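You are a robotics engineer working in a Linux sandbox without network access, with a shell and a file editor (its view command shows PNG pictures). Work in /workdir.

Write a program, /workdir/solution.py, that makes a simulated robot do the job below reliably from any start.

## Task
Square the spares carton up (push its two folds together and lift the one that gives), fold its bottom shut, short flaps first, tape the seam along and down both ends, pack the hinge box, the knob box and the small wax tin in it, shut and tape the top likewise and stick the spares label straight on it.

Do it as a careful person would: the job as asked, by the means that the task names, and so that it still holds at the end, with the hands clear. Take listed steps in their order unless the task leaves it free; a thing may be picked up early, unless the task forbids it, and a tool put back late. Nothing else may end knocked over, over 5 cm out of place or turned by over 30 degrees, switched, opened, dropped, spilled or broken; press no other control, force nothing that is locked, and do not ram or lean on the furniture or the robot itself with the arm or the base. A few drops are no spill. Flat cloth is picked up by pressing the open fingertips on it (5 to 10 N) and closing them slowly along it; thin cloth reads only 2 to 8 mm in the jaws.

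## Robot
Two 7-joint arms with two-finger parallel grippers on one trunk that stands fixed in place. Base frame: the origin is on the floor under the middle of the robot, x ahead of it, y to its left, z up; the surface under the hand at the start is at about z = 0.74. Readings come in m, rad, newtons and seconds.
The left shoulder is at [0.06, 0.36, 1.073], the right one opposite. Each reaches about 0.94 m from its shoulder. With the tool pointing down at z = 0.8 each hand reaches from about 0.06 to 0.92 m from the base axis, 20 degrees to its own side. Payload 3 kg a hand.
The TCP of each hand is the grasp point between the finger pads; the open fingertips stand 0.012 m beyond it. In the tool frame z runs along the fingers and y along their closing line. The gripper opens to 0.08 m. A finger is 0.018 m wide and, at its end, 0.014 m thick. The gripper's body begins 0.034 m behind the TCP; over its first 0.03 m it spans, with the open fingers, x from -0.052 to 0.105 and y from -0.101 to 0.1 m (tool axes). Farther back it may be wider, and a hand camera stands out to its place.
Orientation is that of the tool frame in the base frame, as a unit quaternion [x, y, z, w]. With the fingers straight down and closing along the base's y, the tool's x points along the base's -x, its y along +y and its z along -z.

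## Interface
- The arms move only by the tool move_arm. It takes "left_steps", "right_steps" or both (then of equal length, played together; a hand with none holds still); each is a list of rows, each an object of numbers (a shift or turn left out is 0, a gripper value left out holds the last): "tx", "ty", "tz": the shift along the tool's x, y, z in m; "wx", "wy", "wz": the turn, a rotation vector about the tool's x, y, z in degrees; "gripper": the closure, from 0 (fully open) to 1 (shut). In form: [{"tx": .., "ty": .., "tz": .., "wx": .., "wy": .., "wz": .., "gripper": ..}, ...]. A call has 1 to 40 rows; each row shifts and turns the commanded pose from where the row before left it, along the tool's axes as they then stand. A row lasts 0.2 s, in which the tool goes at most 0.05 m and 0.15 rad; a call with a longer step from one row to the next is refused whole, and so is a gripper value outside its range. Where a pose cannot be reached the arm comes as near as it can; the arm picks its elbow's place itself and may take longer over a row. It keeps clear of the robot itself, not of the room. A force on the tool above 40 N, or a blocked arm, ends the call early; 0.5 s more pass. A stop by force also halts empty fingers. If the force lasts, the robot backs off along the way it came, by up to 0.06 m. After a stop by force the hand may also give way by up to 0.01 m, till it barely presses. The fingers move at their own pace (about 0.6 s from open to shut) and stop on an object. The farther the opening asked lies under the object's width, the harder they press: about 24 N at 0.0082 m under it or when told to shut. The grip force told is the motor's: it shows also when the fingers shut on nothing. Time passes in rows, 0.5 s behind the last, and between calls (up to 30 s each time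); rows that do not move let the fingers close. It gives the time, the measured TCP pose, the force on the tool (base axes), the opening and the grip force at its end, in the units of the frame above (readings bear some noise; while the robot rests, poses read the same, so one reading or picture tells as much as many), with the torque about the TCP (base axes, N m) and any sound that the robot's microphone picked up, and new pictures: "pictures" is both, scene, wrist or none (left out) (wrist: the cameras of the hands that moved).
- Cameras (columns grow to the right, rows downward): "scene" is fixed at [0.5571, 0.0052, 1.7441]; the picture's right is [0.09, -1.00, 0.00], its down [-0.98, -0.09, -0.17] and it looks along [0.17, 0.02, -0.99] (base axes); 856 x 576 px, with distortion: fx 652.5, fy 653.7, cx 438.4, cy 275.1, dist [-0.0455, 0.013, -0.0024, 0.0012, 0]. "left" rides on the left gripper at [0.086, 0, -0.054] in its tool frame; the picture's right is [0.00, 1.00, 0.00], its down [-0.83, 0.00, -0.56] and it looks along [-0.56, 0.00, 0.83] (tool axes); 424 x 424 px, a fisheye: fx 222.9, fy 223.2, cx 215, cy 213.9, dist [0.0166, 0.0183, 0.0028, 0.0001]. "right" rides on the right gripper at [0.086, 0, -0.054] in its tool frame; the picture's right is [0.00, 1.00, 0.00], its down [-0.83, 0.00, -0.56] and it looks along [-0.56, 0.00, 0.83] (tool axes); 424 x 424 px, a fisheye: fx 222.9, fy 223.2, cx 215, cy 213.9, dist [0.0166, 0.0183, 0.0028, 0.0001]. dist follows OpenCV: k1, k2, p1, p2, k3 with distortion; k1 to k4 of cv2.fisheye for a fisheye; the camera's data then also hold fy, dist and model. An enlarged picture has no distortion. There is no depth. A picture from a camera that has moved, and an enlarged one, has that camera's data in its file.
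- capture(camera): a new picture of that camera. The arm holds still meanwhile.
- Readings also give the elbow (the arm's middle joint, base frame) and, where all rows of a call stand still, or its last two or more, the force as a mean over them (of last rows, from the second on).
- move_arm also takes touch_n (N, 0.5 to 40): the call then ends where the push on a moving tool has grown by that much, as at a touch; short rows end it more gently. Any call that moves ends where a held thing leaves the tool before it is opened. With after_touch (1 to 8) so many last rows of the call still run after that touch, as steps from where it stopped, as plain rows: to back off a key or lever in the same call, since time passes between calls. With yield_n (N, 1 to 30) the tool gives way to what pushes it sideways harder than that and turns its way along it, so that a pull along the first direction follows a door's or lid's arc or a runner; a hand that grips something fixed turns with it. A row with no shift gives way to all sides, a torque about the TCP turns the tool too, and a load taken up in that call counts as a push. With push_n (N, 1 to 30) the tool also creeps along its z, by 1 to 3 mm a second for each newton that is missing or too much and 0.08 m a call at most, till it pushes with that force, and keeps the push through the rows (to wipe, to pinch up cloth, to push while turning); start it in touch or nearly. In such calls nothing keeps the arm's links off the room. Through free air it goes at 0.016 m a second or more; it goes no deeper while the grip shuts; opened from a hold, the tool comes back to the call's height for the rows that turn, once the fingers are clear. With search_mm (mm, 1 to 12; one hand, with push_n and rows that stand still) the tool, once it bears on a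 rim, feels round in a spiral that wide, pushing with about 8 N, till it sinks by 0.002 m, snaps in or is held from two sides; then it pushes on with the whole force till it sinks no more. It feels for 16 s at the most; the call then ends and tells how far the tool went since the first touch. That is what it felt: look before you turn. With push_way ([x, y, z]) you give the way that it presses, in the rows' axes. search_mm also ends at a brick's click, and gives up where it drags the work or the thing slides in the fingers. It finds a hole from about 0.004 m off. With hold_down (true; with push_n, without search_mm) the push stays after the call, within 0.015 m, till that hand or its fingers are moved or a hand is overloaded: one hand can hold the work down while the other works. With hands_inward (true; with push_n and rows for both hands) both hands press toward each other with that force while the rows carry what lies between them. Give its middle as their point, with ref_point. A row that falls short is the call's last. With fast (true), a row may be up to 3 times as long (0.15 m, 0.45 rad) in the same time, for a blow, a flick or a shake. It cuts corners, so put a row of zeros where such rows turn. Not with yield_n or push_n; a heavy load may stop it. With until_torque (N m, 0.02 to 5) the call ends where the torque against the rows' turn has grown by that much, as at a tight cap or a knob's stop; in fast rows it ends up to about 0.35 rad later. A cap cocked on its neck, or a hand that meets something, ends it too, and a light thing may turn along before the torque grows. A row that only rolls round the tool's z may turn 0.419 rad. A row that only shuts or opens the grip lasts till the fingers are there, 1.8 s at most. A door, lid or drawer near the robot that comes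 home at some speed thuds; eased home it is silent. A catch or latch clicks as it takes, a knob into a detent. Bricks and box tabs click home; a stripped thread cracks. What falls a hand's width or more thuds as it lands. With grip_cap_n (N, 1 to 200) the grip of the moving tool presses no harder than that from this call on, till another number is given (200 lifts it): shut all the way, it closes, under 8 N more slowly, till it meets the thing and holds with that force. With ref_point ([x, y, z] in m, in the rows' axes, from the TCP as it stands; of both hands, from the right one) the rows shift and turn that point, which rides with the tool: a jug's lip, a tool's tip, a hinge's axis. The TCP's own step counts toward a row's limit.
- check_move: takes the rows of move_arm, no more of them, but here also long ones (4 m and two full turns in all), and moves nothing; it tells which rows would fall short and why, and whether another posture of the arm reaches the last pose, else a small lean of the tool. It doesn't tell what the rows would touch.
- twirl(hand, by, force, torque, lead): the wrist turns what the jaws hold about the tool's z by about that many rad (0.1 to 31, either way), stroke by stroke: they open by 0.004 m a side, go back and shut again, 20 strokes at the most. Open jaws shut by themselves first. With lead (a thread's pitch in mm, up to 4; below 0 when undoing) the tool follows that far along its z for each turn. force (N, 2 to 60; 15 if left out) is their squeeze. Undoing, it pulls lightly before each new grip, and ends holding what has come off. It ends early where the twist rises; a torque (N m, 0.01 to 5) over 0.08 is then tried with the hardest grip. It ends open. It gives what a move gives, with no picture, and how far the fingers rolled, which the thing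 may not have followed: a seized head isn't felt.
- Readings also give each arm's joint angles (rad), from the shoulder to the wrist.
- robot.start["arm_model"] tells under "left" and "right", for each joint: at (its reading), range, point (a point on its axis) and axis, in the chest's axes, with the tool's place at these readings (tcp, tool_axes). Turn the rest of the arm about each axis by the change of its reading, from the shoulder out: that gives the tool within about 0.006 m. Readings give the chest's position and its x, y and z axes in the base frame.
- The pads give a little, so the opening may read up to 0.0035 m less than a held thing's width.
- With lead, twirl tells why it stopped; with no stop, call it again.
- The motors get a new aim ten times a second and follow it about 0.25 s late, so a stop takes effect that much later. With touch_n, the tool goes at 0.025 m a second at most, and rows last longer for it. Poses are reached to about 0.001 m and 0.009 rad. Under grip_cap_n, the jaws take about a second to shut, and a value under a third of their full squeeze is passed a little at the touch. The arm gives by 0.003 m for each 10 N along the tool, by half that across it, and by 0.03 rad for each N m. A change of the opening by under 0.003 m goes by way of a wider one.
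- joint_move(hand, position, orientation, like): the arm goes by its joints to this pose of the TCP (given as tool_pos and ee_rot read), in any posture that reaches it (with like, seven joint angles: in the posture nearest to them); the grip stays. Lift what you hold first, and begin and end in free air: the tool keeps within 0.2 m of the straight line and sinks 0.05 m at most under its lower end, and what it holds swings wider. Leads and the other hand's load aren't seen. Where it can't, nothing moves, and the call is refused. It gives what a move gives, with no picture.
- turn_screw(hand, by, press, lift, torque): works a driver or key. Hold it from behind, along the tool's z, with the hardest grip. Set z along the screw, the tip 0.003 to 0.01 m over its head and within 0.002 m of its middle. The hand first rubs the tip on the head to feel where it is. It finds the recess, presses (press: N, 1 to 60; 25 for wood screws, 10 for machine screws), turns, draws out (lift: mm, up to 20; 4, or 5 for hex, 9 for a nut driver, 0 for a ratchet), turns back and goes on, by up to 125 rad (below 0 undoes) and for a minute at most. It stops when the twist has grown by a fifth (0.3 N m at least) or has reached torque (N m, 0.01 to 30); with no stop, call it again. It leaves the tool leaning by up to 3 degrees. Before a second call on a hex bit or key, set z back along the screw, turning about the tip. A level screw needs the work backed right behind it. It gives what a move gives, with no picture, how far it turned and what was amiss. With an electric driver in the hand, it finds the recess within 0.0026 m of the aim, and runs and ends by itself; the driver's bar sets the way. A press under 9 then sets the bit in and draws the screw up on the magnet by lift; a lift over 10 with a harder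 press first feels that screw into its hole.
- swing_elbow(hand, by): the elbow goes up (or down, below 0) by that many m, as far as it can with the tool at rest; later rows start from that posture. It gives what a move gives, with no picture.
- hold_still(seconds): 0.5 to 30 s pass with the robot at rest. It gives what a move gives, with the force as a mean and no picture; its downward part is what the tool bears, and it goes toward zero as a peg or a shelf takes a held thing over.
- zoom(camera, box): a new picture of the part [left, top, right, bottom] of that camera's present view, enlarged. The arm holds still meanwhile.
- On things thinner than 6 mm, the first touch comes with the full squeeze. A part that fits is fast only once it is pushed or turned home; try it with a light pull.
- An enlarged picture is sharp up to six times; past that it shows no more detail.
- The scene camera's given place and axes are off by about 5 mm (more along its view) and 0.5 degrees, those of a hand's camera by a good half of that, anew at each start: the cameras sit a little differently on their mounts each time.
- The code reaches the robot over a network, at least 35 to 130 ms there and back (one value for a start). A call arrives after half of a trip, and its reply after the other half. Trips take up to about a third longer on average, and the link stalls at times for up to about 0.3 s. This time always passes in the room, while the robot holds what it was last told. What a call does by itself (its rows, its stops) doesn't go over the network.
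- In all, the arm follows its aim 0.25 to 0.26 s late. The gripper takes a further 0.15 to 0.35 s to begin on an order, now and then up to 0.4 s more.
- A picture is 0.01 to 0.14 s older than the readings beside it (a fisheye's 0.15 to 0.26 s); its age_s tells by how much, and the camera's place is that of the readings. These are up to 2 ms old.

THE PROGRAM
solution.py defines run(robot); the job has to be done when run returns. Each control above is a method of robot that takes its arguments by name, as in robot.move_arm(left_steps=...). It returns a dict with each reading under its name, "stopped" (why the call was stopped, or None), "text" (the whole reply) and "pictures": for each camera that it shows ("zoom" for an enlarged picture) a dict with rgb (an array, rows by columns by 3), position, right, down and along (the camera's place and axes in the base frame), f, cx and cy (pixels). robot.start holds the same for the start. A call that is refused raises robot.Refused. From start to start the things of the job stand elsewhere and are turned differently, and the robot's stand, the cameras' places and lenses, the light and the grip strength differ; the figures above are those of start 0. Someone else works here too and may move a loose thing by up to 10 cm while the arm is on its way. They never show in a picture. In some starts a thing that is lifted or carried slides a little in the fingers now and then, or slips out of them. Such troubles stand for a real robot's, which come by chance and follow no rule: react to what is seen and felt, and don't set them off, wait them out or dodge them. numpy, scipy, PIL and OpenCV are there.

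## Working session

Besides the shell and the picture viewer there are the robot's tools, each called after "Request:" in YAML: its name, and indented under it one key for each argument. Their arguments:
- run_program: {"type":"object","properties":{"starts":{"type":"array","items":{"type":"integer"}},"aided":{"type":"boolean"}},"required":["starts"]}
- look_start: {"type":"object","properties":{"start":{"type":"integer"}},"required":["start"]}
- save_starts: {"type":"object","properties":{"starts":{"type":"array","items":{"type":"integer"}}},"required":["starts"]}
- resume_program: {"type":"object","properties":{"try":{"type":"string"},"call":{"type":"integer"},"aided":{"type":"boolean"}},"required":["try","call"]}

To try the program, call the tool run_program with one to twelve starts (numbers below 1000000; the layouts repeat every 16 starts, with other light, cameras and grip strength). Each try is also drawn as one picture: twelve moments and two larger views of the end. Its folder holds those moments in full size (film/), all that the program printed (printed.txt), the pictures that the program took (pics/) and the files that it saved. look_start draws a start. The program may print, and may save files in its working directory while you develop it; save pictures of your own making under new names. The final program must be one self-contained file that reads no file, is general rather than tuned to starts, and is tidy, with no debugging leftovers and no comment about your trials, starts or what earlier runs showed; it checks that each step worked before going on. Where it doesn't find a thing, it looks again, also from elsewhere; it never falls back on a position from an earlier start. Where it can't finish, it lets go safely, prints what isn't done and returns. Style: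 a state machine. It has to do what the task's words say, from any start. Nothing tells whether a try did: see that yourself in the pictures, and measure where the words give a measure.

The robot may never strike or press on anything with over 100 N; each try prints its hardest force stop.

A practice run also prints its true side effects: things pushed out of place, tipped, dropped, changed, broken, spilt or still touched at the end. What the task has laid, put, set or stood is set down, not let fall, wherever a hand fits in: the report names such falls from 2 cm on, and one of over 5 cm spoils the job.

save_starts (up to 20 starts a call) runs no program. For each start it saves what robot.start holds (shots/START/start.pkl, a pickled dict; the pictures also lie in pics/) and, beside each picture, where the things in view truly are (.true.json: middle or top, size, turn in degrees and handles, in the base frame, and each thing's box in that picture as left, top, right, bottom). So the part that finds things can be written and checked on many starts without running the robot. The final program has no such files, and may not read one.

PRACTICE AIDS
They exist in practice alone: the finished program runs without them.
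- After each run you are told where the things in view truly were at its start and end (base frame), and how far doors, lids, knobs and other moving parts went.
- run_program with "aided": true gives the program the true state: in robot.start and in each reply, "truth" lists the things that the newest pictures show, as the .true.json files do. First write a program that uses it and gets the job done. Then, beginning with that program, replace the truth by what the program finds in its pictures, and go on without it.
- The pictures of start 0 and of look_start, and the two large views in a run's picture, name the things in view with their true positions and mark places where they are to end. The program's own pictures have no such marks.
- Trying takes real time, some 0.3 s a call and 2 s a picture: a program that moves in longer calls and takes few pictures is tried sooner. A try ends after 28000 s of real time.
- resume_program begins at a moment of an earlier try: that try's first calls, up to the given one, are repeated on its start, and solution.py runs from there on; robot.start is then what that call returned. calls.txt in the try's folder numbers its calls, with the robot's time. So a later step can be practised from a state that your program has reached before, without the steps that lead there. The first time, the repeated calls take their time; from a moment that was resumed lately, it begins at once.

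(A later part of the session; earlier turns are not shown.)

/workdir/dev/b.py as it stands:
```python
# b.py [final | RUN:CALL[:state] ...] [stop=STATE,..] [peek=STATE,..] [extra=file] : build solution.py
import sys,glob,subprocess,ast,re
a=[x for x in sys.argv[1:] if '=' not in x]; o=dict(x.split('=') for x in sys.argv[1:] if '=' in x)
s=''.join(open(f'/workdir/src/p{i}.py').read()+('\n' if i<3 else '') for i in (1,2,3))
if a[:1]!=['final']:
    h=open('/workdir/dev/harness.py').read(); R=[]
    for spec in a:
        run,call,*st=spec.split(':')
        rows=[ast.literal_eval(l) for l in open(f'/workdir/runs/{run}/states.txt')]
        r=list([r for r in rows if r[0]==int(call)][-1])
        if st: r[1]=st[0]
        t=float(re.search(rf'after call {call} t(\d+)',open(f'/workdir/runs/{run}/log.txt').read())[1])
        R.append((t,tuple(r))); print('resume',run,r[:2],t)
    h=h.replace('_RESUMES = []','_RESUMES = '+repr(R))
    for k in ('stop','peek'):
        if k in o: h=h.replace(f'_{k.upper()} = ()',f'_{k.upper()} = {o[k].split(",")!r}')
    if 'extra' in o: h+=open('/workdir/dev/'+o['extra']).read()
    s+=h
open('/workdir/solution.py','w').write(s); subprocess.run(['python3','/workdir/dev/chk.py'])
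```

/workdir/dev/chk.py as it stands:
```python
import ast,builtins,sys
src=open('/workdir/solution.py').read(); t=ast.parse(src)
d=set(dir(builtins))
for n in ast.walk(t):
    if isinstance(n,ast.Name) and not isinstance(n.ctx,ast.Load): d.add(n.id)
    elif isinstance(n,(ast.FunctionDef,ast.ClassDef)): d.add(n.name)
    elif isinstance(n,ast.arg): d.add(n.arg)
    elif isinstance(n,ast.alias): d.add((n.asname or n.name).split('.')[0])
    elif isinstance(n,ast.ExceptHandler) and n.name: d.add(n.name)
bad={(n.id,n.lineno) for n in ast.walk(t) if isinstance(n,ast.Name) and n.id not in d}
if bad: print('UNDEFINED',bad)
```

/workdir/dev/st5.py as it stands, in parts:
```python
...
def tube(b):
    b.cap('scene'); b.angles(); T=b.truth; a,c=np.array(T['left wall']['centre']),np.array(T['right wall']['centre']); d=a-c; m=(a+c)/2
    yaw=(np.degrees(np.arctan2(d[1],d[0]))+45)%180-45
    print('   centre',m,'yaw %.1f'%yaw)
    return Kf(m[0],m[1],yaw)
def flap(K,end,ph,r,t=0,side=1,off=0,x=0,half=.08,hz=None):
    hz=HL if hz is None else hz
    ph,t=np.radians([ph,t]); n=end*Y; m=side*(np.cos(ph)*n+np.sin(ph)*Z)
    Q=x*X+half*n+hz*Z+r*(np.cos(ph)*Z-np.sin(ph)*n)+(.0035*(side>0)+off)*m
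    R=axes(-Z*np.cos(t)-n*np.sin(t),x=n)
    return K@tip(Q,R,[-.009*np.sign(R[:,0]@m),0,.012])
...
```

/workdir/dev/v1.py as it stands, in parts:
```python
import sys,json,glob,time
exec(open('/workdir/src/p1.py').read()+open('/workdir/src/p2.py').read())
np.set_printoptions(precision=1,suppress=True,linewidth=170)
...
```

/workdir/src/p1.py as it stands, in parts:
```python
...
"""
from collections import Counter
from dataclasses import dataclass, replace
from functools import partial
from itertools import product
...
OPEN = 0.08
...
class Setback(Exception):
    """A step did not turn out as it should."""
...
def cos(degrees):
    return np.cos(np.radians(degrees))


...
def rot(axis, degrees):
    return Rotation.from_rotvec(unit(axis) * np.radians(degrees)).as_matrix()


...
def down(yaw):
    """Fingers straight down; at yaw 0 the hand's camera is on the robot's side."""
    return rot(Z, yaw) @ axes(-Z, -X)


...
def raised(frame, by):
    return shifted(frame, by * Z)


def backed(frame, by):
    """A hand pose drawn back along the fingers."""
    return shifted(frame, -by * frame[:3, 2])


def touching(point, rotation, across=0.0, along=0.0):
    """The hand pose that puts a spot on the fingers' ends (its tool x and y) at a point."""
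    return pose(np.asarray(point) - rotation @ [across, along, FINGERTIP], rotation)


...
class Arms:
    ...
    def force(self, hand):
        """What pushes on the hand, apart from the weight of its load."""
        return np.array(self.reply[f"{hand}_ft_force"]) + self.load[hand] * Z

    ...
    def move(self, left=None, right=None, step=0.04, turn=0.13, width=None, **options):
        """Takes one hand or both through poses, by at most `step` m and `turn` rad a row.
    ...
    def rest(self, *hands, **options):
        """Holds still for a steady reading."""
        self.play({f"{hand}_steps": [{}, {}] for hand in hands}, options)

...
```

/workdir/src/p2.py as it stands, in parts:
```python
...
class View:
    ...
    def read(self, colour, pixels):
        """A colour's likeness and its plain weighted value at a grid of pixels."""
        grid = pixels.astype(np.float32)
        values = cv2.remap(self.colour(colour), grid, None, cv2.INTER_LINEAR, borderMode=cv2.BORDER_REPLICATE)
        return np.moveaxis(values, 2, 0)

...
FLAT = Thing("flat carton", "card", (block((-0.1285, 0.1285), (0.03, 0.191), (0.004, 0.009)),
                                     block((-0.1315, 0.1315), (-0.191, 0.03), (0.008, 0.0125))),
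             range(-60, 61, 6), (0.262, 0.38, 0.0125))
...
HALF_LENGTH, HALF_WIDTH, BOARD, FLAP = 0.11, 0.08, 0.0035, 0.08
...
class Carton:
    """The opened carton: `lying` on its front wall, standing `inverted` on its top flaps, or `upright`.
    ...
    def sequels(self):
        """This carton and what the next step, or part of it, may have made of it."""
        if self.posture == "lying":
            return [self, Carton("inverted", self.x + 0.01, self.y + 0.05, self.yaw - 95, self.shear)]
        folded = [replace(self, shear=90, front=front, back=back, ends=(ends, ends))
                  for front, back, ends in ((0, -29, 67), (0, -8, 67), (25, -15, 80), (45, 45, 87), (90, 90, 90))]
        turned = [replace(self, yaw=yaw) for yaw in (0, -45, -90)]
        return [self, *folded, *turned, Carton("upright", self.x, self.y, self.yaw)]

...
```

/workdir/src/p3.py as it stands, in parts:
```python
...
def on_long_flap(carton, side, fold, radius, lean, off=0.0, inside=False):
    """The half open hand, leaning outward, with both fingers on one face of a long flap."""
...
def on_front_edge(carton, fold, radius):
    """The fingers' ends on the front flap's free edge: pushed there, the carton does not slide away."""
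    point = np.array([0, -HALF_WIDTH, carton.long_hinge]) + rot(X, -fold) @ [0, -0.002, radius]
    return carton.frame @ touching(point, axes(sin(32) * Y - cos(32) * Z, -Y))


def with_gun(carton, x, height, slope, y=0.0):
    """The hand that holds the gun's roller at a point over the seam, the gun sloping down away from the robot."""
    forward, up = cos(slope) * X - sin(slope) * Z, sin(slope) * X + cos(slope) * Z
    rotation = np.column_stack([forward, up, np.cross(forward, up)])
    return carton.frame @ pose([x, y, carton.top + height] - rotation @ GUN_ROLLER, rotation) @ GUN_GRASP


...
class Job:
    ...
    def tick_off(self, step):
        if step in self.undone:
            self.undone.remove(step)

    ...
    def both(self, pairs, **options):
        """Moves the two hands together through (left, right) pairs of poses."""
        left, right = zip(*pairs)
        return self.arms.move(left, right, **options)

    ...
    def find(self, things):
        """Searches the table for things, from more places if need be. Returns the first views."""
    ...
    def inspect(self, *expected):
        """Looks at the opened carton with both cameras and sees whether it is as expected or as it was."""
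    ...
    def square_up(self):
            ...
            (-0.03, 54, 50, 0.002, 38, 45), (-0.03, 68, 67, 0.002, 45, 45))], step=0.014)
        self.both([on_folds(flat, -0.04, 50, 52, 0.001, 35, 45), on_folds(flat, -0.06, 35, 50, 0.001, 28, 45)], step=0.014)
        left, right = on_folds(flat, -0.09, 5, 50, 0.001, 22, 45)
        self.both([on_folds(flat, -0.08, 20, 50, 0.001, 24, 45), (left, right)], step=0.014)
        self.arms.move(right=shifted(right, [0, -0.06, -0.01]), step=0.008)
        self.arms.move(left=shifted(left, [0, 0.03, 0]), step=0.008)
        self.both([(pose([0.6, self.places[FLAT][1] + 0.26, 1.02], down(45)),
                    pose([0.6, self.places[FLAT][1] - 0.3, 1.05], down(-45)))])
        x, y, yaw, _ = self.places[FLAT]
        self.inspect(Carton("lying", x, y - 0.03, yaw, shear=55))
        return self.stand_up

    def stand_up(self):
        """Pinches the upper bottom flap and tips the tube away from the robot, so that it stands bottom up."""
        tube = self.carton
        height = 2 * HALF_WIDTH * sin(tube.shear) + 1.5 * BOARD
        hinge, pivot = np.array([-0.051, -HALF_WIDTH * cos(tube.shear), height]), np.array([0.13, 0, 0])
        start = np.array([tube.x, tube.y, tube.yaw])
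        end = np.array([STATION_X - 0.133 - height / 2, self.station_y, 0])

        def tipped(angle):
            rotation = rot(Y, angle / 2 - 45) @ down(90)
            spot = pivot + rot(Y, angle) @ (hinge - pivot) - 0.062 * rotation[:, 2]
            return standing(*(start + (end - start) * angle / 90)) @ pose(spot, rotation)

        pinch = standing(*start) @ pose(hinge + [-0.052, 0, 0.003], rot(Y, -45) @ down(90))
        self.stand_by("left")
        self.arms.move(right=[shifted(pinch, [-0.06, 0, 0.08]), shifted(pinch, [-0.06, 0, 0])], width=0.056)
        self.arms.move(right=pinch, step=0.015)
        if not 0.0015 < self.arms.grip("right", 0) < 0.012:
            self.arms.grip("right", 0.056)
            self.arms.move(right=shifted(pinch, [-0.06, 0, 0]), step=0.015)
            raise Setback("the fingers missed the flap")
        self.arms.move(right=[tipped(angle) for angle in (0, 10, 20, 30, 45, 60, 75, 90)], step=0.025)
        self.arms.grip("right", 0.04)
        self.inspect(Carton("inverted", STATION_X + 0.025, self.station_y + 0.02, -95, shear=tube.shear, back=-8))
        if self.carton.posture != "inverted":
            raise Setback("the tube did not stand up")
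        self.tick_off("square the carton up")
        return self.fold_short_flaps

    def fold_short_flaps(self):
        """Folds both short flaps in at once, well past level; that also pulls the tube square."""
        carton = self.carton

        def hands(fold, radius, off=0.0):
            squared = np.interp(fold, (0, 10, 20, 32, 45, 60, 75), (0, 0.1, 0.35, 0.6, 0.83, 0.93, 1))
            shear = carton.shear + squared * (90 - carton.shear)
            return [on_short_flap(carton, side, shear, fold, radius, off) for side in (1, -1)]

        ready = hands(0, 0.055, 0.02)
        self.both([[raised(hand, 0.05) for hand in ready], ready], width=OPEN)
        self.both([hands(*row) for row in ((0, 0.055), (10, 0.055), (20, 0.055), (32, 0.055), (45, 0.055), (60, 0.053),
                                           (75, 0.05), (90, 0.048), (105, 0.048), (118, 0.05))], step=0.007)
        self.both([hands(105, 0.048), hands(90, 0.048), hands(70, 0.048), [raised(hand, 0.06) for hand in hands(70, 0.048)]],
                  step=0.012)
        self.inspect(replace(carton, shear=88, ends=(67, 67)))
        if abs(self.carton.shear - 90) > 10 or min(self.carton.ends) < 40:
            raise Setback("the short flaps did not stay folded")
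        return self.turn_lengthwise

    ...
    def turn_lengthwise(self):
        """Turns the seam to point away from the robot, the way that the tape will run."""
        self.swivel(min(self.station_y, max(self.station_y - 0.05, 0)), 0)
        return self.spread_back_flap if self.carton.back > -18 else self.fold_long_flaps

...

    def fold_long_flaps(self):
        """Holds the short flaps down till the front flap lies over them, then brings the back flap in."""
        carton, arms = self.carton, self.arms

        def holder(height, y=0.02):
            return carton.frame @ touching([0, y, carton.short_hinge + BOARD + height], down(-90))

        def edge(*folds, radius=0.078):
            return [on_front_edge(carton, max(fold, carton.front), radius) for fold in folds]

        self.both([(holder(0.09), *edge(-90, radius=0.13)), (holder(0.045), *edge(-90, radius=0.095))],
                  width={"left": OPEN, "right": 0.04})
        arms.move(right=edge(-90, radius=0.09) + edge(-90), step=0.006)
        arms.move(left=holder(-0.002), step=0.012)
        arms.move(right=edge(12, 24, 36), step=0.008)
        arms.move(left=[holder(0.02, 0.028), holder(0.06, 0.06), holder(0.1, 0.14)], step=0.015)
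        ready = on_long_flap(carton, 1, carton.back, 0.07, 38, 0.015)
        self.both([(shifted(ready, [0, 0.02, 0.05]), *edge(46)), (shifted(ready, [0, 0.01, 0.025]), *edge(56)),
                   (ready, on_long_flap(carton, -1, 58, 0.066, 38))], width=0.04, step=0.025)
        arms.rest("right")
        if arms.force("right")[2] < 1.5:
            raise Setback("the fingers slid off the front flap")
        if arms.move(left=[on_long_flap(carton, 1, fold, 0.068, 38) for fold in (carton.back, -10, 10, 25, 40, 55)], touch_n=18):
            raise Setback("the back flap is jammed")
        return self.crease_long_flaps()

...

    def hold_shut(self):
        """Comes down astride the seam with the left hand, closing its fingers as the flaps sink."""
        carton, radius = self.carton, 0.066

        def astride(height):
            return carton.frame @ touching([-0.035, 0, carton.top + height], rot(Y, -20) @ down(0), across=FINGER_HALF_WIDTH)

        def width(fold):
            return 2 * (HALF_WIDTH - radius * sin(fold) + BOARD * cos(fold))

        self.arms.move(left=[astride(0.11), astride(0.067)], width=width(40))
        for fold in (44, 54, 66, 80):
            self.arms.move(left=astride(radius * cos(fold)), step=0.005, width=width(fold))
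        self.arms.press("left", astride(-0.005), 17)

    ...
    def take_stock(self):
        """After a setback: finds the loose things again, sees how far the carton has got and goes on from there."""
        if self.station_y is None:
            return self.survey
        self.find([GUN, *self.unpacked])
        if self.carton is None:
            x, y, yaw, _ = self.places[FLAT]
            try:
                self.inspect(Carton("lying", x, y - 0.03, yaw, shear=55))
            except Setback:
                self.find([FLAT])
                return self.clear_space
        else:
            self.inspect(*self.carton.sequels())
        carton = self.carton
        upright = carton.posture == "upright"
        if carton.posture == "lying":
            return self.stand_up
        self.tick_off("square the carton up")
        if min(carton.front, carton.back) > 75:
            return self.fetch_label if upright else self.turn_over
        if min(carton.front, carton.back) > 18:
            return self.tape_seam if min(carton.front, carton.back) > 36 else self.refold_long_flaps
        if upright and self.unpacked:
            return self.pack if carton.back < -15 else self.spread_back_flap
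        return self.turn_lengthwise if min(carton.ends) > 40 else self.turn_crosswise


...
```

```bash
cd /workdir; python3 dev/lg.py 039_start209 s; python3 dev/lg.py 039_start209 7 50 | cut -c1-170 | grep -v "fit \(card\|red\|white\|shaded\)" | head -70; cat runs/039_start209/printed.txt
```

```text
survey@0 clear_space@6 clear_space@18 clear_space@29 
   SETBACK clear_space: Setback('the fingers missed the small wax tin')
take_stock@38 stand_up@42 
   44 t109 stand_up:1020 R[.587 -.294 .78] f[.6 .1 5.9] w58.0 STOP row 13 (right hand): the force on the tool passed its limit at 40 N (the readings are fro

   SETBACK stand_up: Setback('the arm stopped in row 13 (right hand): the force on the tool passed its limit at 40 N (the readings are from after the stop); the commanded pose is now the measured one')
take_stock@46 stand_up@52 
   54 t137 stand_up:1020 R[.584 -.297 .778] f[-1.3 -.5 3.] w54.7 STOP row 13 (right hand): the force on the tool passed its limit at 40 N (the readings are fro

   SETBACK stand_up: Setback('the arm stopped in row 13 (right hand): the force on the tool passed its limit at 40 N (the readings are from after the stop); the commanded pose is now the measured one')

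7 t20 stand_by:939 L[.55 .281 1.1] f[.6 -.3 .7] w80.1 R[.55 -.381 1.1] f[-.9 -.8 -.3] w80.0
8 t22 lift_elbow:239<stand_by:943 JM [.1 -.2 0. 2.2 .1 1.1 -.8] -> [.1 -.2 0. 2.2 0. 1.1 -.7]
9 t27 views<close_in:754<pick_up:808 L[.574 .074 .892] f[.2 -.6 .8] w80.1
fit blue [.575 .067 5.916 .74] score 1.00 from [.575 .072 5.61]
11 t29 pick_up:810 L[.576 .066 .806] f[0. -.5 -1.3] w74.0
12 t32 pick_up:811 L[.575 .067 .771] f[-.4 .7 -.5] w74.0
13 t33 grip<pick_up:813 L[.575 .067 .771] f[-.5 0. -.2] w51.8 g23
14 t35 pick_up:818 L[.575 .067 .833] f[-.3 1.2 -1.5] w51.8
15 t38 set_down:834 L[.597 .255 .797] f[-.1 .7 -1.5] w51.8
16 t40 set_down:835 L[.594 .255 .771] f[.3 -.2 .8] w51.8 TOUCH 3 (
17 t41 grip<release:829<set_down:836 L[.594 .255 .771] f[-.3 -.3 .1] w67.5
18 t43 set_down:838 L[.594 .255 .861] f[-.1 0. -.1] w67.5
STATE clear_space after call 18 t43
19 t47 stand_by:939 L[.549 .28 1.1] f[-.1 .4 -.5] w67.5 R[.55 -.38 1.101] f[-1. -.7 -.3] w80.0
20 t50 views<close_in:754<pick_up:808 L[.743 .163 .884] f[-.5 -.2 .5] w79.7
fit green [.743 .161 118.802 .74] score 1.00 from [.742 .163 118.805]
22 t53 pick_up:810 L[.744 .161 .8] f[-.1 .1 .3] w69.5
23 t55 pick_up:811 L[.744 .161 .766] f[-.1 .5 -.4] w69.5
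24 t57 grip<pick_up:813 L[.744 .161 .766] f[-.4 -1.1 0.] w47.7 g23
25 t59 pick_up:818 L[.742 .161 .826] f[-.3 -.5 -1.] w47.7
26 t61 set_down:834 L[.748 .257 .793] f[.8 0. -1.] w47.7
27 t63 set_down:835 L[.748 .255 .767] f[.5 -.1 -.8] w47.7 TOUCH 3 (
28 t64 grip<release:829<set_down:836 L[.748 .255 .767] f[.5 .8 -.9] w63.7
29 t66 set_down:838 L[.745 .254 .855] f[.4 -.2 .4] w63.7
STATE clear_space after call 29 t66
30 t69 stand_by:939 L[.55 .279 1.101] f[.5 .2 -.4] w63.7 R[.55 -.38 1.1] f[0. .5 .5] w80.0
31 t75 views<close_in:754<pick_up:808 L[.834 .153 .872] f[-.3 .4 -.4] w79.8
fit yellow [.897 .131 .066 .74] score .60 from [.898 .136 .141]
fit yellow [.897 .131 -.282 .74] score .61 from [.898 .136 .141]
fit yellow [.897 .131 -.154 .74] score .58 from [.897 .13 0.]
fit yellow [.897 .131 -.753 .74] score .63 from [.897 .13 0.]
33 t78 pick_up:810 L[.878 .137 .801] f[-.4 -.1 -.2] w79.8
34 t80 pick_up:811 L[.898 .132 .774] f[.8 -.2 .5] w79.8
35 t82 grip<pick_up:813 L[.898 .132 .774] f[0. -.1 -.4] w.1 g18
36 t83 grip<pick_up:814 L[.898 .132 .774] f[.4 .7 .7] w79.9
SETBACK clear_space: Setback('the fingers missed the small wax tin')
37 t87 let_go L[.897 .135 1.068] f[.9 -.1 -.8] w79.9
38 t88 let_go R[.55 -.381 1.1] f[.1 .3 -.3] w80.0
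STATE take_stock after call 38 t88
39 t95 views<table_views<find:741 L[.608 .258 1.129] f[.6 -.2 -.7] w79.9 R[.61 -.259 1.127] f[.5 -.2 -.5] w80.0
fit green [.748 .255 126.831 .74] score .98 from [.745 .255 126.357]
fit blue [.594 .256 24.485 .74] score 1.00 from [.595 .255 24.428]
fit yellow [.984 .166 -.372 .74] score .86 from [.981 .166 0.]
fit yellow [.984 .165 -.379 .74] score 1.00 from [.981 .166 0.]
fit yellow [.983 .166 -.331 .74] score .83 from [.954 .175 0.]
fit yellow [.984 .166 -.436 .74] score .86 from [.981 .16 0.]
fit yellow [.984 .165 -.362 .74] score 1.00 from [.981 .16 0.]
fit yellow [.983 .165 -.418 .74] score .83 from [.957 .139 0.]
41 t99 views<inspect:765<take_stock:1353 L[.633 -.065 1.176] f[-.5 .3 -.8] w79.9 R[.632 -.37 1.176] f[0. 0. .2] w80.0
STATE stand_up after call 42 t100 lying
43 t105 stand_by:939<stand_up:1019 L[.552 .279 1.098] f[.3 .3 .5] w79.9
44 t109 stand_up:1020 R[.587 -.294 .78] f[.6 .1 5.9] w58.0 STOP row 13 (right hand): the force on the tool passed its limit at 40 N (the readings are fro
SETBACK stand_up: Setback('the arm stopped in row 13 (right hand): the force on the tool passed its limit at 40 N (the readings are from after the stop); the commanded po
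45 t111 let_go L[.553 .279 1.099] f[.5 0. -.2] w79.9
46 t115 let_go R[.586 -.293 1.068] f[.5 .6 .2] w55.1
STATE take_stock after call 46 t115 lying
47 t119 views<table_views<find:741 L[.608 .261 1.127] f[.4 -.1 -.8] w79.9 R[.61 -.261 1.127] f[-.2 .3 -.4] w55.1
fit green [.748 .255 126.915 .74] score 1.00 from [.748 .255 126.831]
fit blue [.594 .256 24.583 .74] score .97 from [.594 .256 24.485]
fit yellow [.984 .166 -.554 .74] score .86 from [.984 .165 -.379]
fit yellow [.985 .165 -.818 .74] score 1.00 from [.984 .165 -.379]
49 t122 views<inspect:765<take_stock:1358 L[.633 -.036 1.174] f[-.6 .3 .1] w79.9 R[.633 -.339 1.175] f[-.1 -.7 .2] w55.1

clear_space: the fingers missed the small wax tin
stand_up: the arm stopped in row 13 (right hand): the force on the tool passed its limit at 40 N (the readings are from after the stop); the commanded pose is now the measured one
stand_up: the arm stopped in row 13 (right hand): the force on the tool passed its limit at 40 N (the readings are from after the stop); the commanded pose is now the measured one
Not done: square the carton up, fold the bottom shut, tape the bottom, pack the carton, fold the top shut, tape the top, stick the label on.
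```

```bash
cd /workdir; grep -h "SETBACK" runs/03*/log.txt | cut -c1-110 | sort | uniq -c | sort -rn | head -30; grep -l -i "slip\|left the tool\|leaves" runs/*/log.txt runs/*/calls.txt 2>/dev/null | head; python3 dev/lg.py 039_start209 f shaded | head -8; nproc; free -g | head -2
```

```text
      6 SETBACK fold_long_flaps: Setback('the long flaps did not stay folded')
      4 SETBACK turn_lengthwise: Setback('the fingers missed the flap')
      4 SETBACK take_stock: Setback('the arm stopped in row 2 (left hand): the arm was blocked; the commanded pose is 
      4 SETBACK clear_space: Setback('the small wax tin could not be made out')
      3 SETBACK pack: Setback('the arm stopped in row 6 (left hand): the arm was blocked (forearm on something outside
      2 SETBACK tape_seam: Setback('the tape gun is not to be seen')
      2 SETBACK tape_seam: Setback('the tape did not take')
      2 SETBACK take_stock: Setback('the tape gun is not to be seen')
      2 SETBACK take_stock: Setback('the carton is not as it should be')
      2 SETBACK stand_up: Setback('the arm stopped in row 13 (right hand): the force on the tool passed its limit at 4
      1 SETBACK turn_over: Setback('the arm stopped in row 15 (left hand): the arm was blocked; the commanded pose is 
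      1 SETBACK turn_lengthwise: Setback('the carton will not turn')
      1 SETBACK turn_lengthwise: Setback('the arm stopped in row 4 (right hand): the force on the tool passed its limi
      1 SETBACK turn_lengthwise: Setback('the arm stopped in row 1 (right hand): the force on the tool passed its limi
      1 SETBACK tape_seam: Setback('the arm stopped in row 9 (right hand): the arm was blocked; the commanded pose is 
      1 SETBACK tape_seam: Setback('the arm stopped in row 7 (right hand): the held thing left the tool; the commanded
      1 SETBACK tape_seam: Setback('the arm stopped in row 5 (left hand): the force on the tool passed its limit at 40
      1 SETBACK tape_seam: Setback('the arm stopped in row 2 (right hand): the arm was blocked (hand on something outs
      1 SETBACK tape_seam: Setback('the arm stopped in row 15 (left hand): the arm was blocked; the commanded pose is 
      1 SETBACK stand_up: Setback('the fingers missed the flap')
      1 SETBACK spread_back_flap: Setback('the arm stopped in row 9 (right hand): the force on the tool passed its lim
      1 SETBACK spread_back_flap: Setback('the arm stopped in row 9 (left hand): the force on the tool passed its limi
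      1 SETBACK spread_back_flap: Setback('the arm stopped in row 8 (left hand): the force on the tool passed its limi
      1 SETBACK spread_back_flap: Setback('the arm stopped in row 7 (left hand): the force on the tool passed its limi
      1 SETBACK pack: Setback('the arm stopped in row 7 (left hand): the arm was blocked (forearm on something outside
      1 SETBACK pack: Setback('the arm stopped in row 1 (left hand): the force on the tool passed its limit at 47 N (t
      1 SETBACK fold_long_flaps: Setback('the carton is not as it should be')
      1 SETBACK fold_long_flaps: Setback('the arm stopped in row 12 (left hand): the force on the tool passed its limi
      1 SETBACK fold_long_flaps: Setback('the arm stopped in row 11 (left hand): the force on the tool passed its limi
      1 SETBACK fold_long_flaps: Setback('the arm stopped in row 10 (left hand): the force on the tool passed its limi
runs/036_start213/log.txt
42 fit shaded card [.72 -.187 17.171 2.864 -2.445 1.478 1.847 .82] score .81 from [.66 -.159 17.617]
52 fit shaded card [.72 -.19 17.231 2.371 -2.436 2.236 -1.048 .279] score .81 from [.72 -.187 17.171]
52 fit shaded card [.72 -.19 17.231 2.371 -2.436 2.236 -1.048 .279] score .81 from [.72 -.187 17.171]
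52 fit shaded card [.72 -.19 17.23 2.371 -2.436 2.222 -1.047 .058] score .81 from [.72 -.19 17.231]
52 fit shaded card [.72 -.19 17.23 2.371 -2.436 2.222 -1.047 .058] score .81 from [.72 -.19 17.231]

2
               total        used        free      shared  buff/cache   available
Mem:               3           0           3           0           0           3
```

```bash
cd /workdir; cp -r src /workdir/dev/src_ctx7; python3 - <<'EOF'
import re
p='/workdir/src/p3.py'; s=open(p).read()
a=s.index("    def fold_long_flaps(self):"); b=s.index("    def hold_shut(self):")
new='''    def fold_front_flap(self):
        """Holds the short flaps down till the front flap lies over them, then creases that flap flat."""
        carton, arms = self.carton, self.arms

        def holder(height, y=0.02):
            return carton.frame @ touching([0, y, carton.short_hinge + BOARD + height], down(-90))

        def edge(*folds, radius=0.078):
            return [on_front_edge(carton, max(fold, carton.front), radius) for fold in folds]

        if carton.front < 18:
            self.both([(holder(0.09), *edge(-90, radius=0.13)), (holder(0.045), *edge(-90, radius=0.095))],
                      width={"left": OPEN, "right": 0.04})
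            arms.move(right=edge(-90, radius=0.09) + edge(-90), step=0.006)
            arms.move(left=holder(-0.002), step=0.012)
            arms.move(right=edge(12, 24, 36), step=0.008)
            arms.move(left=[holder(0.02, 0.028), holder(0.06, 0.06), holder(0.1, 0.14)], step=0.015)
        else:
            arms.move(right=[backed(*edge(0), 0.07), backed(*edge(0), 0.015)], width=0.04)
        arms.move(right=edge(0, 36, 48, 60, 74, 87), step=0.008)
        arms.move(right=[*edge(74, 60, 45), backed(*edge(40), 0.04)], step=0.02)
        self.inspect(replace(carton, shear=90, front=40, ends=(85, 85)))
        if self.carton.front < 30:
            raise Setback("the front flap did not stay folded")
        return self.fold_back_flap

    def fold_back_flap(self):
        """Folds the back flap flat while the other hand has the front flap down and keeps the carton from sliding."""
        carton, arms, width = self.carton, self.arms, 0.056

        def corner(*folds):
            return [on_front_corner(carton, fold, width) for fold in folds]

        def pusher(*rows):
            return [on_long_flap(carton, 1, fold, radius, 40, off) for fold, radius, off in rows]

        ready = (*pusher((carton.back, 0.07, 0.015)), *corner(carton.front - 15))
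        self.both([[raised(hand, 0.07) for hand in ready], ready], width={"left": 0.04, "right": width})
        arms.move(right=corner(50, 70, 94), step=0.008)
        arms.rest("right")
        if arms.force("right")[2] < 3:
            raise Setback("the finger missed the front flap")
        rising = [(fold, 0.068, 0) for fold in np.linspace(carton.back, max(carton.back, 55), 5)]
        if arms.move(left=pusher(*rising, (70, 0.062, -0.001), (80, 0.057, -0.002), (90, 0.054, -0.003)), touch_n=18):
            raise Setback("the back flap is jammed")
        arms.move(left=pusher((70, 0.06, 0), (45, 0.065, 0.01), (20, 0.1, 0.02)),
                  right=[*corner(70, 40), raised(*corner(30), 0.05)], step=0.02)
        self.inspect(replace(carton, shear=90, front=45, back=45, ends=(87, 87)))
        if min(self.carton.front, self.carton.back) < 34:
            raise Setback("the long flaps did not stay folded")
        self.tick_off("fold the top shut" if carton.posture == "upright" else "fold the bottom shut")
        return self.tape_seam

'''
s=s[:a]+new+s[b:]
s=s.replace("self.fold_long_flaps","self.fold_front_flap")
s=s.replace('''def with_gun(carton''','''def on_front_corner(carton, fold, width):
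    """One finger on the front flap; as the flap shuts, the other comes to lie against the wall under it."""
    hinge = np.array([0, -HALF_WIDTH - BOARD / 2, carton.long_hinge])
    point = hinge + rot(X, -fold) @ [0, -BOARD / 2, width * cos(42) - BOARD]
    return carton.frame @ touching(point, rot(X, 42) @ down(0), along=width / 2)


def with_gun(carton''',1)
old=s[s.index("        x, y, yaw, _ = self.places[FLAT]\n        self.inspect(Carton(\"lying\""):s.index("    def stand_up(self):")]
s=s.replace(old,'''        if not self.sees_tube():
            raise Setback("the carton did not open")
        return self.stand_up

    def sees_tube(self):
        """Looks whether the flat carton has opened into a tube."""
        x, y, yaw, _ = self.places[FLAT]
        with suppress(Setback):
            self.inspect(Carton("lying", x, y - 0.03, yaw, shear=55))
        if self.carton and self.carton.shear < 30:
            self.carton = None
        return self.carton is not None

''')
a=s.index("        if self.carton is None:\n            x, y, yaw, _"); b=s.index("        carton = self.carton\n        upright")
s=s[:a]+'''        if self.carton:
            self.inspect(*self.carton.sequels())
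        elif not self.sees_tube():
            self.find([FLAT])
            return self.clear_space
'''+s[b:]
s=s.replace('''        if min(carton.front, carton.back) > 18:
            return self.tape_seam if min(carton.front, carton.back) > 36 else self.refold_long_flaps
''','''        if min(carton.front, carton.back) > 34:
            return self.tape_seam
        if carton.front > 18:
            return self.fold_back_flap if carton.front > 34 else self.fold_front_flap
''')
open(p,'w').write(s)
p='/workdir/src/p1.py'; s=open(p).read()
s=s.replace("from collections import Counter\n","from collections import Counter\nfrom contextlib import suppress\n")
open(p,'w').write(s)
p='/workdir/src/p2.py'; s=open(p).read()
s=s.replace("(25, -15, 80)","(35, -20, 84)")
open(p,'w').write(s)
EOF
python3 dev/b.py peek=fold_front_flap,fold_back_flap extra=x2.py
```

```text
(no output)
```

Request:
run_program:
  starts: [219,213,200,208]
  aided: true

```text
start 219: the program ran to its end; ended at 229 s after 94 calls; force stops 2, the hardest at 51 N; side effects: none; picture: runs/040_start219/film.png
truly, at the start (base frame, m): spares carton middle [0.7, 0.0, 0.742], turned -90.0 degrees; hinge box middle [0.707, 0.26, 0.755], turned 89.0 degrees; spares carton inside top [0.655, 0.0, 0.823], turned -90.0 degrees; knob box middle [0.576, 0.214, 0.758], turned -70.0 degrees; small wax tin middle [0.835, 0.223, 0.757], turned -30.0 degrees; spares label middle [0.815, -0.4, 0.815], turned -90.0 degrees; spares carton back bottom flap middle [0.609, -0.16, 0.751], turned to 0.0 degrees (shut 90.0, open 0.0); spares carton back wall middle [0.7, -0.16, 0.751], turned to 178.0 degrees (shut 90.0, open 0.0); red tape gun middle [0.635, -0.466, 0.769], turned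 82.0 degrees; spares carton left bottom flap middle [0.613, 0.03, 0.748], turned to 0.0 degrees (shut 90.0, open 0.0); spares carton front bottom flap middle [0.609, 0.0, 0.742], turned to 0.0 degrees (shut 90.0, open 0.0); spares carton back top flap middle [0.791, -0.16, 0.751], turned to 0.0 degrees (shut 90.0, open 0.0); spares carton left wall middle [0.7, 0.03, 0.748], turned to 2.0 degrees (shut 90.0, open 0.0); label feeder middle [0.841, -0.4, 0.777], turned -90.0 degrees; spares carton front top flap middle [0.791, 0.0, 0.742], turned to 0.0 degrees (shut 90.0, open 0.0); spares carton left top flap middle [0.787, 0.03, 0.748], turned to 0.0 degrees (shut 90.0, open 0.0)
truly, at the end (base frame, m): spares carton middle [0.643, -0.095, 0.871], turned 0.0 degrees; hinge box middle [0.707, 0.26, 0.755], turned 89.0 degrees; spares carton inside top [0.643, -0.013, 0.916], turned 0.0 degrees; knob box middle [0.597, 0.256, 0.758], turned -65.0 degrees; small wax tin middle [0.835, 0.223, 0.757], turned -30.0 degrees; spares label middle [0.815, -0.4, 0.815], turned -90.0 degrees; spares carton front bottom flap middle [0.643, -0.083, 0.961], turned to 16.4 degrees (shut 90.0, open 0.0); spares carton back bottom flap middle [0.65, 0.089, 0.957], turned to -28.9 degrees (shut 90.0, open 0.0); spares carton right bottom flap middle [0.719, -0.011, 0.93], turned to 73.2 degrees (shut 90.0, open 0.0); spares carton left bottom flap middle [0.575, -0.014, 0.919], turned to 88.1 degrees (shut 90.0, open 0.0); spares carton back wall middle [0.65, 0.069, 0.871], turned to 92.4 degrees (shut 90.0, open 0.0); spares carton left wall middle [0.534, -0.012, 0.871], turned to 87.6 degrees (shut 90.0, open 0.0); spares carton right wall middle [0.758, -0.013, 0.871], turned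 to 87.6 degrees (shut 90.0, open 0.0); spares carton front top flap middle [0.643, -0.099, 0.78], turned to -5.6 degrees (shut 90.0, open 0.0); spares carton back top flap middle [0.65, 0.064, 0.78], turned to 6.8 degrees (shut 90.0, open 0.0); spares carton left top flap middle [0.533, -0.013, 0.784], turned to -1.4 degrees (shut 90.0, open 0.0)
truly, parts that move: spares carton back bottom flap turns from 90 (shut) to 0 (open) degrees: 0 at the start, -61.7 to 0 on the way, -28.9 at the end; spares carton back wall turns from 90 (shut) to 0 (open) degrees: 178 at the start, 45 to 178 on the way, 92.4 at the end; spares carton left bottom flap turns from 90 (shut) to 0 (open) degrees: 0 at the start, 0 to 127.9 on the way, 88.1 at the end; spares carton front bottom flap turns from 90 (shut) to 0 (open) degrees: 0 at the start, -9.9 to 33.8 on the way, 16.4 at the end; spares carton back top flap turns from 90 (shut) to 0 (open) degrees: 0 at the start, -0.6 to 7.2 on the way, 6.8 at the end; spares carton left wall turns from 90 (shut) to 0 (open) degrees: 2 at the start, 2 to 135 on the way, 87.6 at the end; spares carton front top flap turns from 90 (shut) to 0 (open) degrees: 0 at the start, -6.4 to 2.7 on the way, -5.6 at the end; spares carton left top flap turns from 90 (shut) to 0 (open) degrees: 0 at the start, -1.5 to 0 on the way, -1.4 at the end
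fold_front_flap: the arm stopped in row 18 (right hand): the force on the tool passed its limit at 45 N (the readings are from after the stop); the commanded pose is now the measured one
fold_front_flap: the arm stopped in row 12 (right hand): the force on the tool passed its limit at 51 N (the readings are from after the stop); the commanded pose is now the measured one
Not done: fold the bottom shut, tape the bottom, pack the carton, fold the top shut, tape the top, stick the label on.

start 213: the program ran to its end; ended at 308 s after 128 calls; force stops 2, the hardest at 54 N; side effects: none; picture: runs/040_start213/film.png
truly, at the start (base frame, m): spares carton middle [0.691, 0.095, 0.742], turned -83.0 degrees; hinge box middle [0.897, 0.145, 0.755], turned -113.0 degrees; spares carton inside top [0.647, 0.089, 0.823], turned -83.0 degrees; knob box middle [0.699, 0.306, 0.758], turned 179.0 degrees; small wax tin middle [0.914, 0.37, 0.757], turned 154.0 degrees; spares label middle [0.84, -0.263, 0.815], turned -113.0 degrees; spares carton back bottom flap middle [0.62, -0.076, 0.751], turned to 0.0 degrees (shut 90.0, open 0.0); spares carton back wall middle [0.711, -0.064, 0.751], turned to 178.0 degrees (shut 90.0, open 0.0); red tape gun middle [0.65, -0.374, 0.769], turned 78.0 degrees; spares carton back top flap middle [0.802, -0.053, 0.751], turned to 0.0 degrees (shut 90.0, open 0.0); label feeder middle [0.864, -0.273, 0.777], turned -113.0 degrees; spares carton front bottom flap middle [0.6, 0.083, 0.742], turned to 0.0 degrees (shut 90.0, open 0.0); spares carton left bottom flap middle [0.601, 0.113, 0.748], turned to 0.0 degrees (shut 90.0, open 0.0); spares carton left wall middle [0.687, 0.124, 0.748], turned to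 2.0 degrees (shut 90.0, open 0.0); spares carton front top flap middle [0.782, 0.106, 0.742], turned to 0.0 degrees (shut 90.0, open 0.0); spares carton left top flap middle [0.774, 0.135, 0.748], turned to 0.0 degrees (shut 90.0, open 0.0)
truly, at the end (base frame, m): spares carton middle [0.642, -0.042, 0.871], turned 0.0 degrees; hinge box middle [0.796, 0.448, 0.755], turned -85.0 degrees; spares carton inside top [0.642, 0.04, 0.916], turned 0.0 degrees; knob box middle [0.694, 0.324, 0.758], turned 180.0 degrees; small wax tin middle [0.695, 0.448, 0.757], turned 161.0 degrees; spares carton front bottom flap middle [0.642, -0.03, 0.961], turned to 16.9 degrees (shut 90.0, open 0.0); spares carton back bottom flap middle [0.649, 0.142, 0.957], turned to -29.1 degrees (shut 90.0, open 0.0); spares carton right bottom flap middle [0.719, 0.041, 0.929], turned to 73.6 degrees (shut 90.0, open 0.0); spares carton left bottom flap middle [0.575, 0.039, 0.919], turned to 88.0 degrees (shut 90.0, open 0.0); spares carton back wall middle [0.649, 0.122, 0.871], turned to 92.4 degrees (shut 90.0, open 0.0); spares carton left wall middle [0.534, 0.04, 0.871], turned to 87.6 degrees (shut 90.0, open 0.0); spares carton right wall middle [0.758, 0.04, 0.871], turned to 87.6 degrees (shut 90.0, open 0.0); spares carton front top flap middle [0.642, -0.046, 0.78], turned to -5.2 degrees (shut 90.0, open 0.0); spares carton back top flap middle [0.649, 0.117, 0.78], turned to 7.0 degrees (shut 90.0, open 0.0); spares carton right top flap middle [0.757, 0.039, 0.784], turned to 1.4 degrees (shut 90.0, open 0.0); spares carton left top flap middle [0.533, 0.04, 0.784], turned to -1.3 degrees (shut 90.0, open 0.0)
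truly, parts that move: spares carton back bottom flap turns from 90 (shut) to 0 (open) degrees: 0 at the start, -62.1 to 0 on the way, -29.1 at the end; spares carton back wall turns from 90 (shut) to 0 (open) degrees: 178 at the start, 45 to 178 on the way, 92.4 at the end; spares carton back top flap turns from 90 (shut) to 0 (open) degrees: 0 at the start, -0.5 to 7.9 on the way, 7 at the end; spares carton front bottom flap turns from 90 (shut) to 0 (open) degrees: 0 at the start, -9.2 to 35.3 on the way, 16.9 at the end; spares carton left bottom flap turns from 90 (shut) to 0 (open) degrees: 0 at the start, 0 to 129.4 on the way, 88 at the end; spares carton left wall turns from 90 (shut) to 0 (open) degrees: 2 at the start, 2 to 135 on the way, 87.6 at the end; spares carton front top flap turns from 90 (shut) to 0 (open) degrees: 0 at the start, -6.6 to 6.2 on the way, -5.2 at the end; spares carton left top flap turns from 90 (shut) to 0 (open) degrees: 0 at the start, -1.3 to 0 on the way, -1.3 at the end
fold_front_flap: the arm stopped in row 18 (right hand): the force on the tool passed its limit at 54 N (the readings are from after the stop); the commanded pose is now the measured one
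fold_front_flap: the arm stopped in row 13 (right hand): the force on the tool passed its limit at 50 N (the readings are from after the stop); the commanded pose is now the measured one
Not done: fold the bottom shut, tape the bottom, pack the carton, fold the top shut, tape the top, stick the label on.

start 200: the program ran to its end; ended at 381 s after 152 calls; force stops 3, the hardest at 48 N; side effects: none; picture: runs/040_start200/film.png
truly, at the start (base frame, m): spares carton middle [0.732, -0.072, 0.742], turned -94.0 degrees; hinge box middle [0.777, 0.135, 0.755], turned 109.0 degrees; spares carton inside top [0.688, -0.069, 0.823], turned -94.0 degrees; knob box middle [0.681, 0.134, 0.758], turned 74.0 degrees; small wax tin middle [0.581, 0.279, 0.757], turned 45.0 degrees; spares label middle [0.874, -0.389, 0.815], turned -94.0 degrees; spares carton back bottom flap middle [0.629, -0.225, 0.751], turned to 0.0 degrees (shut 90.0, open 0.0); spares carton back wall middle [0.72, -0.231, 0.751], turned to 178.0 degrees (shut 90.0, open 0.0); red tape gun middle [0.707, -0.57, 0.769], turned 98.0 degrees; spares carton back top flap middle [0.812, -0.238, 0.751], turned to 0.0 degrees (shut 90.0, open 0.0); spares carton front bottom flap middle [0.641, -0.065, 0.742], turned to 0.0 degrees (shut 90.0, open 0.0); label feeder middle [0.9, -0.391, 0.777], turned -94.0 degrees; spares carton left bottom flap middle [0.647, -0.035, 0.748], turned to 0.0 degrees (shut 90.0, open 0.0); spares carton left wall middle [0.734, -0.042, 0.748], turned to 2.0 degrees (shut 90.0, open 0.0); spares carton front top flap middle [0.823, -0.079, 0.742], turned to 0.0 degrees (shut 90.0, open 0.0); spares carton left top flap middle [0.822,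 -0.048, 0.748], turned to 0.0 degrees (shut 90.0, open 0.0)
truly, at the end (base frame, m): spares carton middle [0.643, -0.098, 0.871], turned 0.0 degrees; hinge box middle [0.819, 0.381, 0.755], turned 128.0 degrees; spares carton inside top [0.643, -0.016, 0.916], turned 0.0 degrees; knob box middle [0.719, 0.282, 0.758], turned 87.0 degrees; small wax tin middle [0.581, 0.279, 0.757], turned 45.0 degrees; spares label middle [0.874, -0.389, 0.815], turned -94.0 degrees; spares carton front bottom flap middle [0.643, -0.085, 0.961], turned to 17.8 degrees (shut 90.0, open 0.0); spares carton back bottom flap middle [0.65, 0.086, 0.957], turned to -29.5 degrees (shut 90.0, open 0.0); spares carton right bottom flap middle [0.719, -0.015, 0.929], turned to 74.5 degrees (shut 90.0, open 0.0); spares carton left bottom flap middle [0.575, -0.017, 0.919], turned to 88.3 degrees (shut 90.0, open 0.0); spares carton back wall middle [0.65, 0.066, 0.871], turned to 92.4 degrees (shut 90.0, open 0.0); spares carton left wall middle [0.535, -0.016, 0.871], turned to 87.6 degrees (shut 90.0, open 0.0); spares carton right wall middle [0.758, -0.017, 0.871], turned to 87.6 degrees (shut 90.0, open 0.0); spares carton front top flap middle [0.643, -0.102, 0.78], turned to -5.7 degrees (shut 90.0, open 0.0); spares carton back top flap middle [0.65, 0.061, 0.78], turned to 6.9 degrees (shut 90.0, open 0.0); spares carton right top flap middle [0.758, -0.017, 0.784], turned to 1.3 degrees (shut 90.0, open 0.0)
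truly, parts that move: spares carton back bottom flap turns from 90 (shut) to 0 (open) degrees: 0 at the start, -62.6 to 0 on the way, -29.5 at the end; spares carton back wall turns from 90 (shut) to 0 (open) degrees: 178 at the start, 45 to 178 on the way, 92.4 at the end; spares carton back top flap turns from 90 (shut) to 0 (open) degrees: 0 at the start, -1.7 to 8.9 on the way, 6.9 at the end; spares carton front bottom flap turns from 90 (shut) to 0 (open) degrees: 0 at the start, -7.9 to 36.9 on the way, 17.8 at the end; spares carton left bottom flap turns from 90 (shut) to 0 (open) degrees: 0 at the start, 0 to 126.7 on the way, 88.3 at the end; spares carton left wall turns from 90 (shut) to 0 (open) degrees: 2 at the start, 2 to 135 on the way, 87.6 at the end; spares carton front top flap turns from 90 (shut) to 0 (open) degrees: 0 at the start, -6.7 to 3.3 on the way, -5.7 at the end; spares carton left top flap turns from 90 (shut) to 0 (open) degrees: 0 at the start, -1.4 to 0 on the way, -1.3 at the end
clear_space: the arm stopped in row 7 (left hand): the held thing left the tool; the commanded pose is now the measured one
fold_back_flap: the arm stopped in row 5 (right hand): the force on the tool passed its limit at 41 N (the readings are from after the stop); the commanded pose is now the measured one
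fold_front_flap: the arm stopped in row 14 (right hand): the force on the tool passed its limit at 48 N (the readings are from after the stop); the commanded pose is now the measured one
fold_front_flap: the arm stopped in row 13 (right hand): the force on the tool passed its limit at 43 N (the readings are from after the stop); the commanded pose is now the measured one
Not done: fold the bottom shut, tape the bottom, pack the carton, fold the top shut, tape the top, stick the label on.

start 208: the program ran to its end; ended at 297 s after 129 calls; force stops 2, the hardest at 51 N; side effects: none; picture: runs/040_start208/film.png
truly, at the start (base frame, m): spares carton middle [0.72, 0.141, 0.742], turned -107.0 degrees; hinge box middle [0.613, 0.335, 0.755], turned 121.0 degrees; spares carton inside top [0.677, 0.153, 0.823], turned -107.0 degrees; knob box middle [0.754, 0.341, 0.758], turned 162.0 degrees; small wax tin middle [0.837, -0.102, 0.757], turned 72.0 degrees; spares label middle [0.828, -0.288, 0.815], turned -80.0 degrees; red tape gun middle [0.639, -0.333, 0.769], turned 92.0 degrees; spares carton back wall middle [0.674, -0.013, 0.751], turned to 178.0 degrees (shut 90.0, open 0.0); spares carton right bottom flap middle [0.582, -0.016, 0.745], turned to -0.0 degrees (shut 90.0, open 0.0); spares carton back bottom flap middle [0.586, 0.014, 0.751], turned to 0.0 degrees (shut 90.0, open 0.0); spares carton back top flap middle [0.761, -0.039, 0.751], turned to 0.0 degrees (shut 90.0, open 0.0); spares carton left bottom flap middle [0.645, 0.195, 0.748], turned to 0.0 degrees (shut 90.0, open 0.0); spares carton front bottom flap middle [0.632, 0.167, 0.742], turned to 0.0 degrees (shut 90.0, open 0.0); label feeder middle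 [0.854, -0.284, 0.777], turned -80.0 degrees; spares carton left wall middle [0.728, 0.169, 0.748], turned to 2.0 degrees (shut 90.0, open 0.0); spares carton front top flap middle [0.807, 0.114, 0.742], turned to 0.0 degrees (shut 90.0, open 0.0)
truly, at the end (base frame, m): spares carton middle [0.644, -0.002, 0.871], turned 0.0 degrees; hinge box middle [0.62, 0.395, 0.755], turned 128.0 degrees; spares carton inside top [0.644, 0.08, 0.916], turned 0.0 degrees; knob box middle [0.77, 0.394, 0.758], turned 167.0 degrees; small wax tin middle [0.696, 0.519, 0.757], turned 113.0 degrees; spares carton front bottom flap middle [0.644, 0.009, 0.961], turned to 16.3 degrees (shut 90.0, open 0.0); spares carton back bottom flap middle [0.65, 0.181, 0.957], turned to -29.3 degrees (shut 90.0, open 0.0); spares carton right bottom flap middle [0.72, 0.081, 0.93], turned to 73.1 degrees (shut 90.0, open 0.0); spares carton left bottom flap middle [0.576, 0.078, 0.919], turned to 88.2 degrees (shut 90.0, open 0.0); spares carton back wall middle [0.65, 0.161, 0.871], turned to 92.4 degrees (shut 90.0, open 0.0); spares carton left wall middle [0.535, 0.08, 0.871], turned to 87.6 degrees (shut 90.0, open 0.0); spares carton right wall middle [0.759, 0.08, 0.871], turned to 87.6 degrees (shut 90.0, open 0.0); spares carton front top flap middle [0.644, -0.006, 0.78], turned to -5.7 degrees (shut 90.0, open 0.0); spares carton back top flap middle [0.65, 0.157, 0.78], turned to 6.8 degrees (shut 90.0, open 0.0); spares carton left top flap middle [0.534, 0.08, 0.784], turned to -1.4 degrees (shut 90.0, open 0.0); spares carton right top flap middle [0.758, 0.08, 0.784], turned to 1.4 degrees (shut 90.0, open 0.0)
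truly, parts that move: spares carton back wall turns from 90 (shut) to 0 (open) degrees: 178 at the start, 45 to 178 on the way, 92.4 at the end; spares carton right bottom flap turns from 90 (shut) to 0 (open) degrees: -0 at the start, -0 to 127.3 on the way, 73.1 at the end; spares carton back bottom flap turns from 90 (shut) to 0 (open) degrees: 0 at the start, -62.8 to 0.3 on the way, -29.3 at the end; spares carton back top flap turns from 90 (shut) to 0 (open) degrees: 0 at the start, 0 to 6.9 on the way, 6.8 at the end; spares carton left bottom flap turns from 90 (shut) to 0 (open) degrees: 0 at the start, 0 to 126.5 on the way, 88.2 at the end; spares carton front bottom flap turns from 90 (shut) to 0 (open) degrees: 0 at the start, -9.9 to 34.4 on the way, 16.3 at the end; spares carton left wall turns from 90 (shut) to 0 (open) degrees: 2 at the start, 2 to 135 on the way, 87.6 at the end; spares carton front top flap turns from 90 (shut) to 0 (open) degrees: 0 at the start, -6.5 to 2.8 on the way, -5.7 at the end
fold_front_flap: the arm stopped in row 18 (right hand): the force on the tool passed its limit at 51 N (the readings are from after the stop); the commanded pose is now the measured one
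fold_front_flap: the arm stopped in row 14 (right hand): the force on the tool passed its limit at 50 N (the readings are from after the stop); the commanded pose is now the measured one
Not done: fold the bottom shut, tape the bottom, pack the carton, fold the top shut, tape the top, stick the label on.
```

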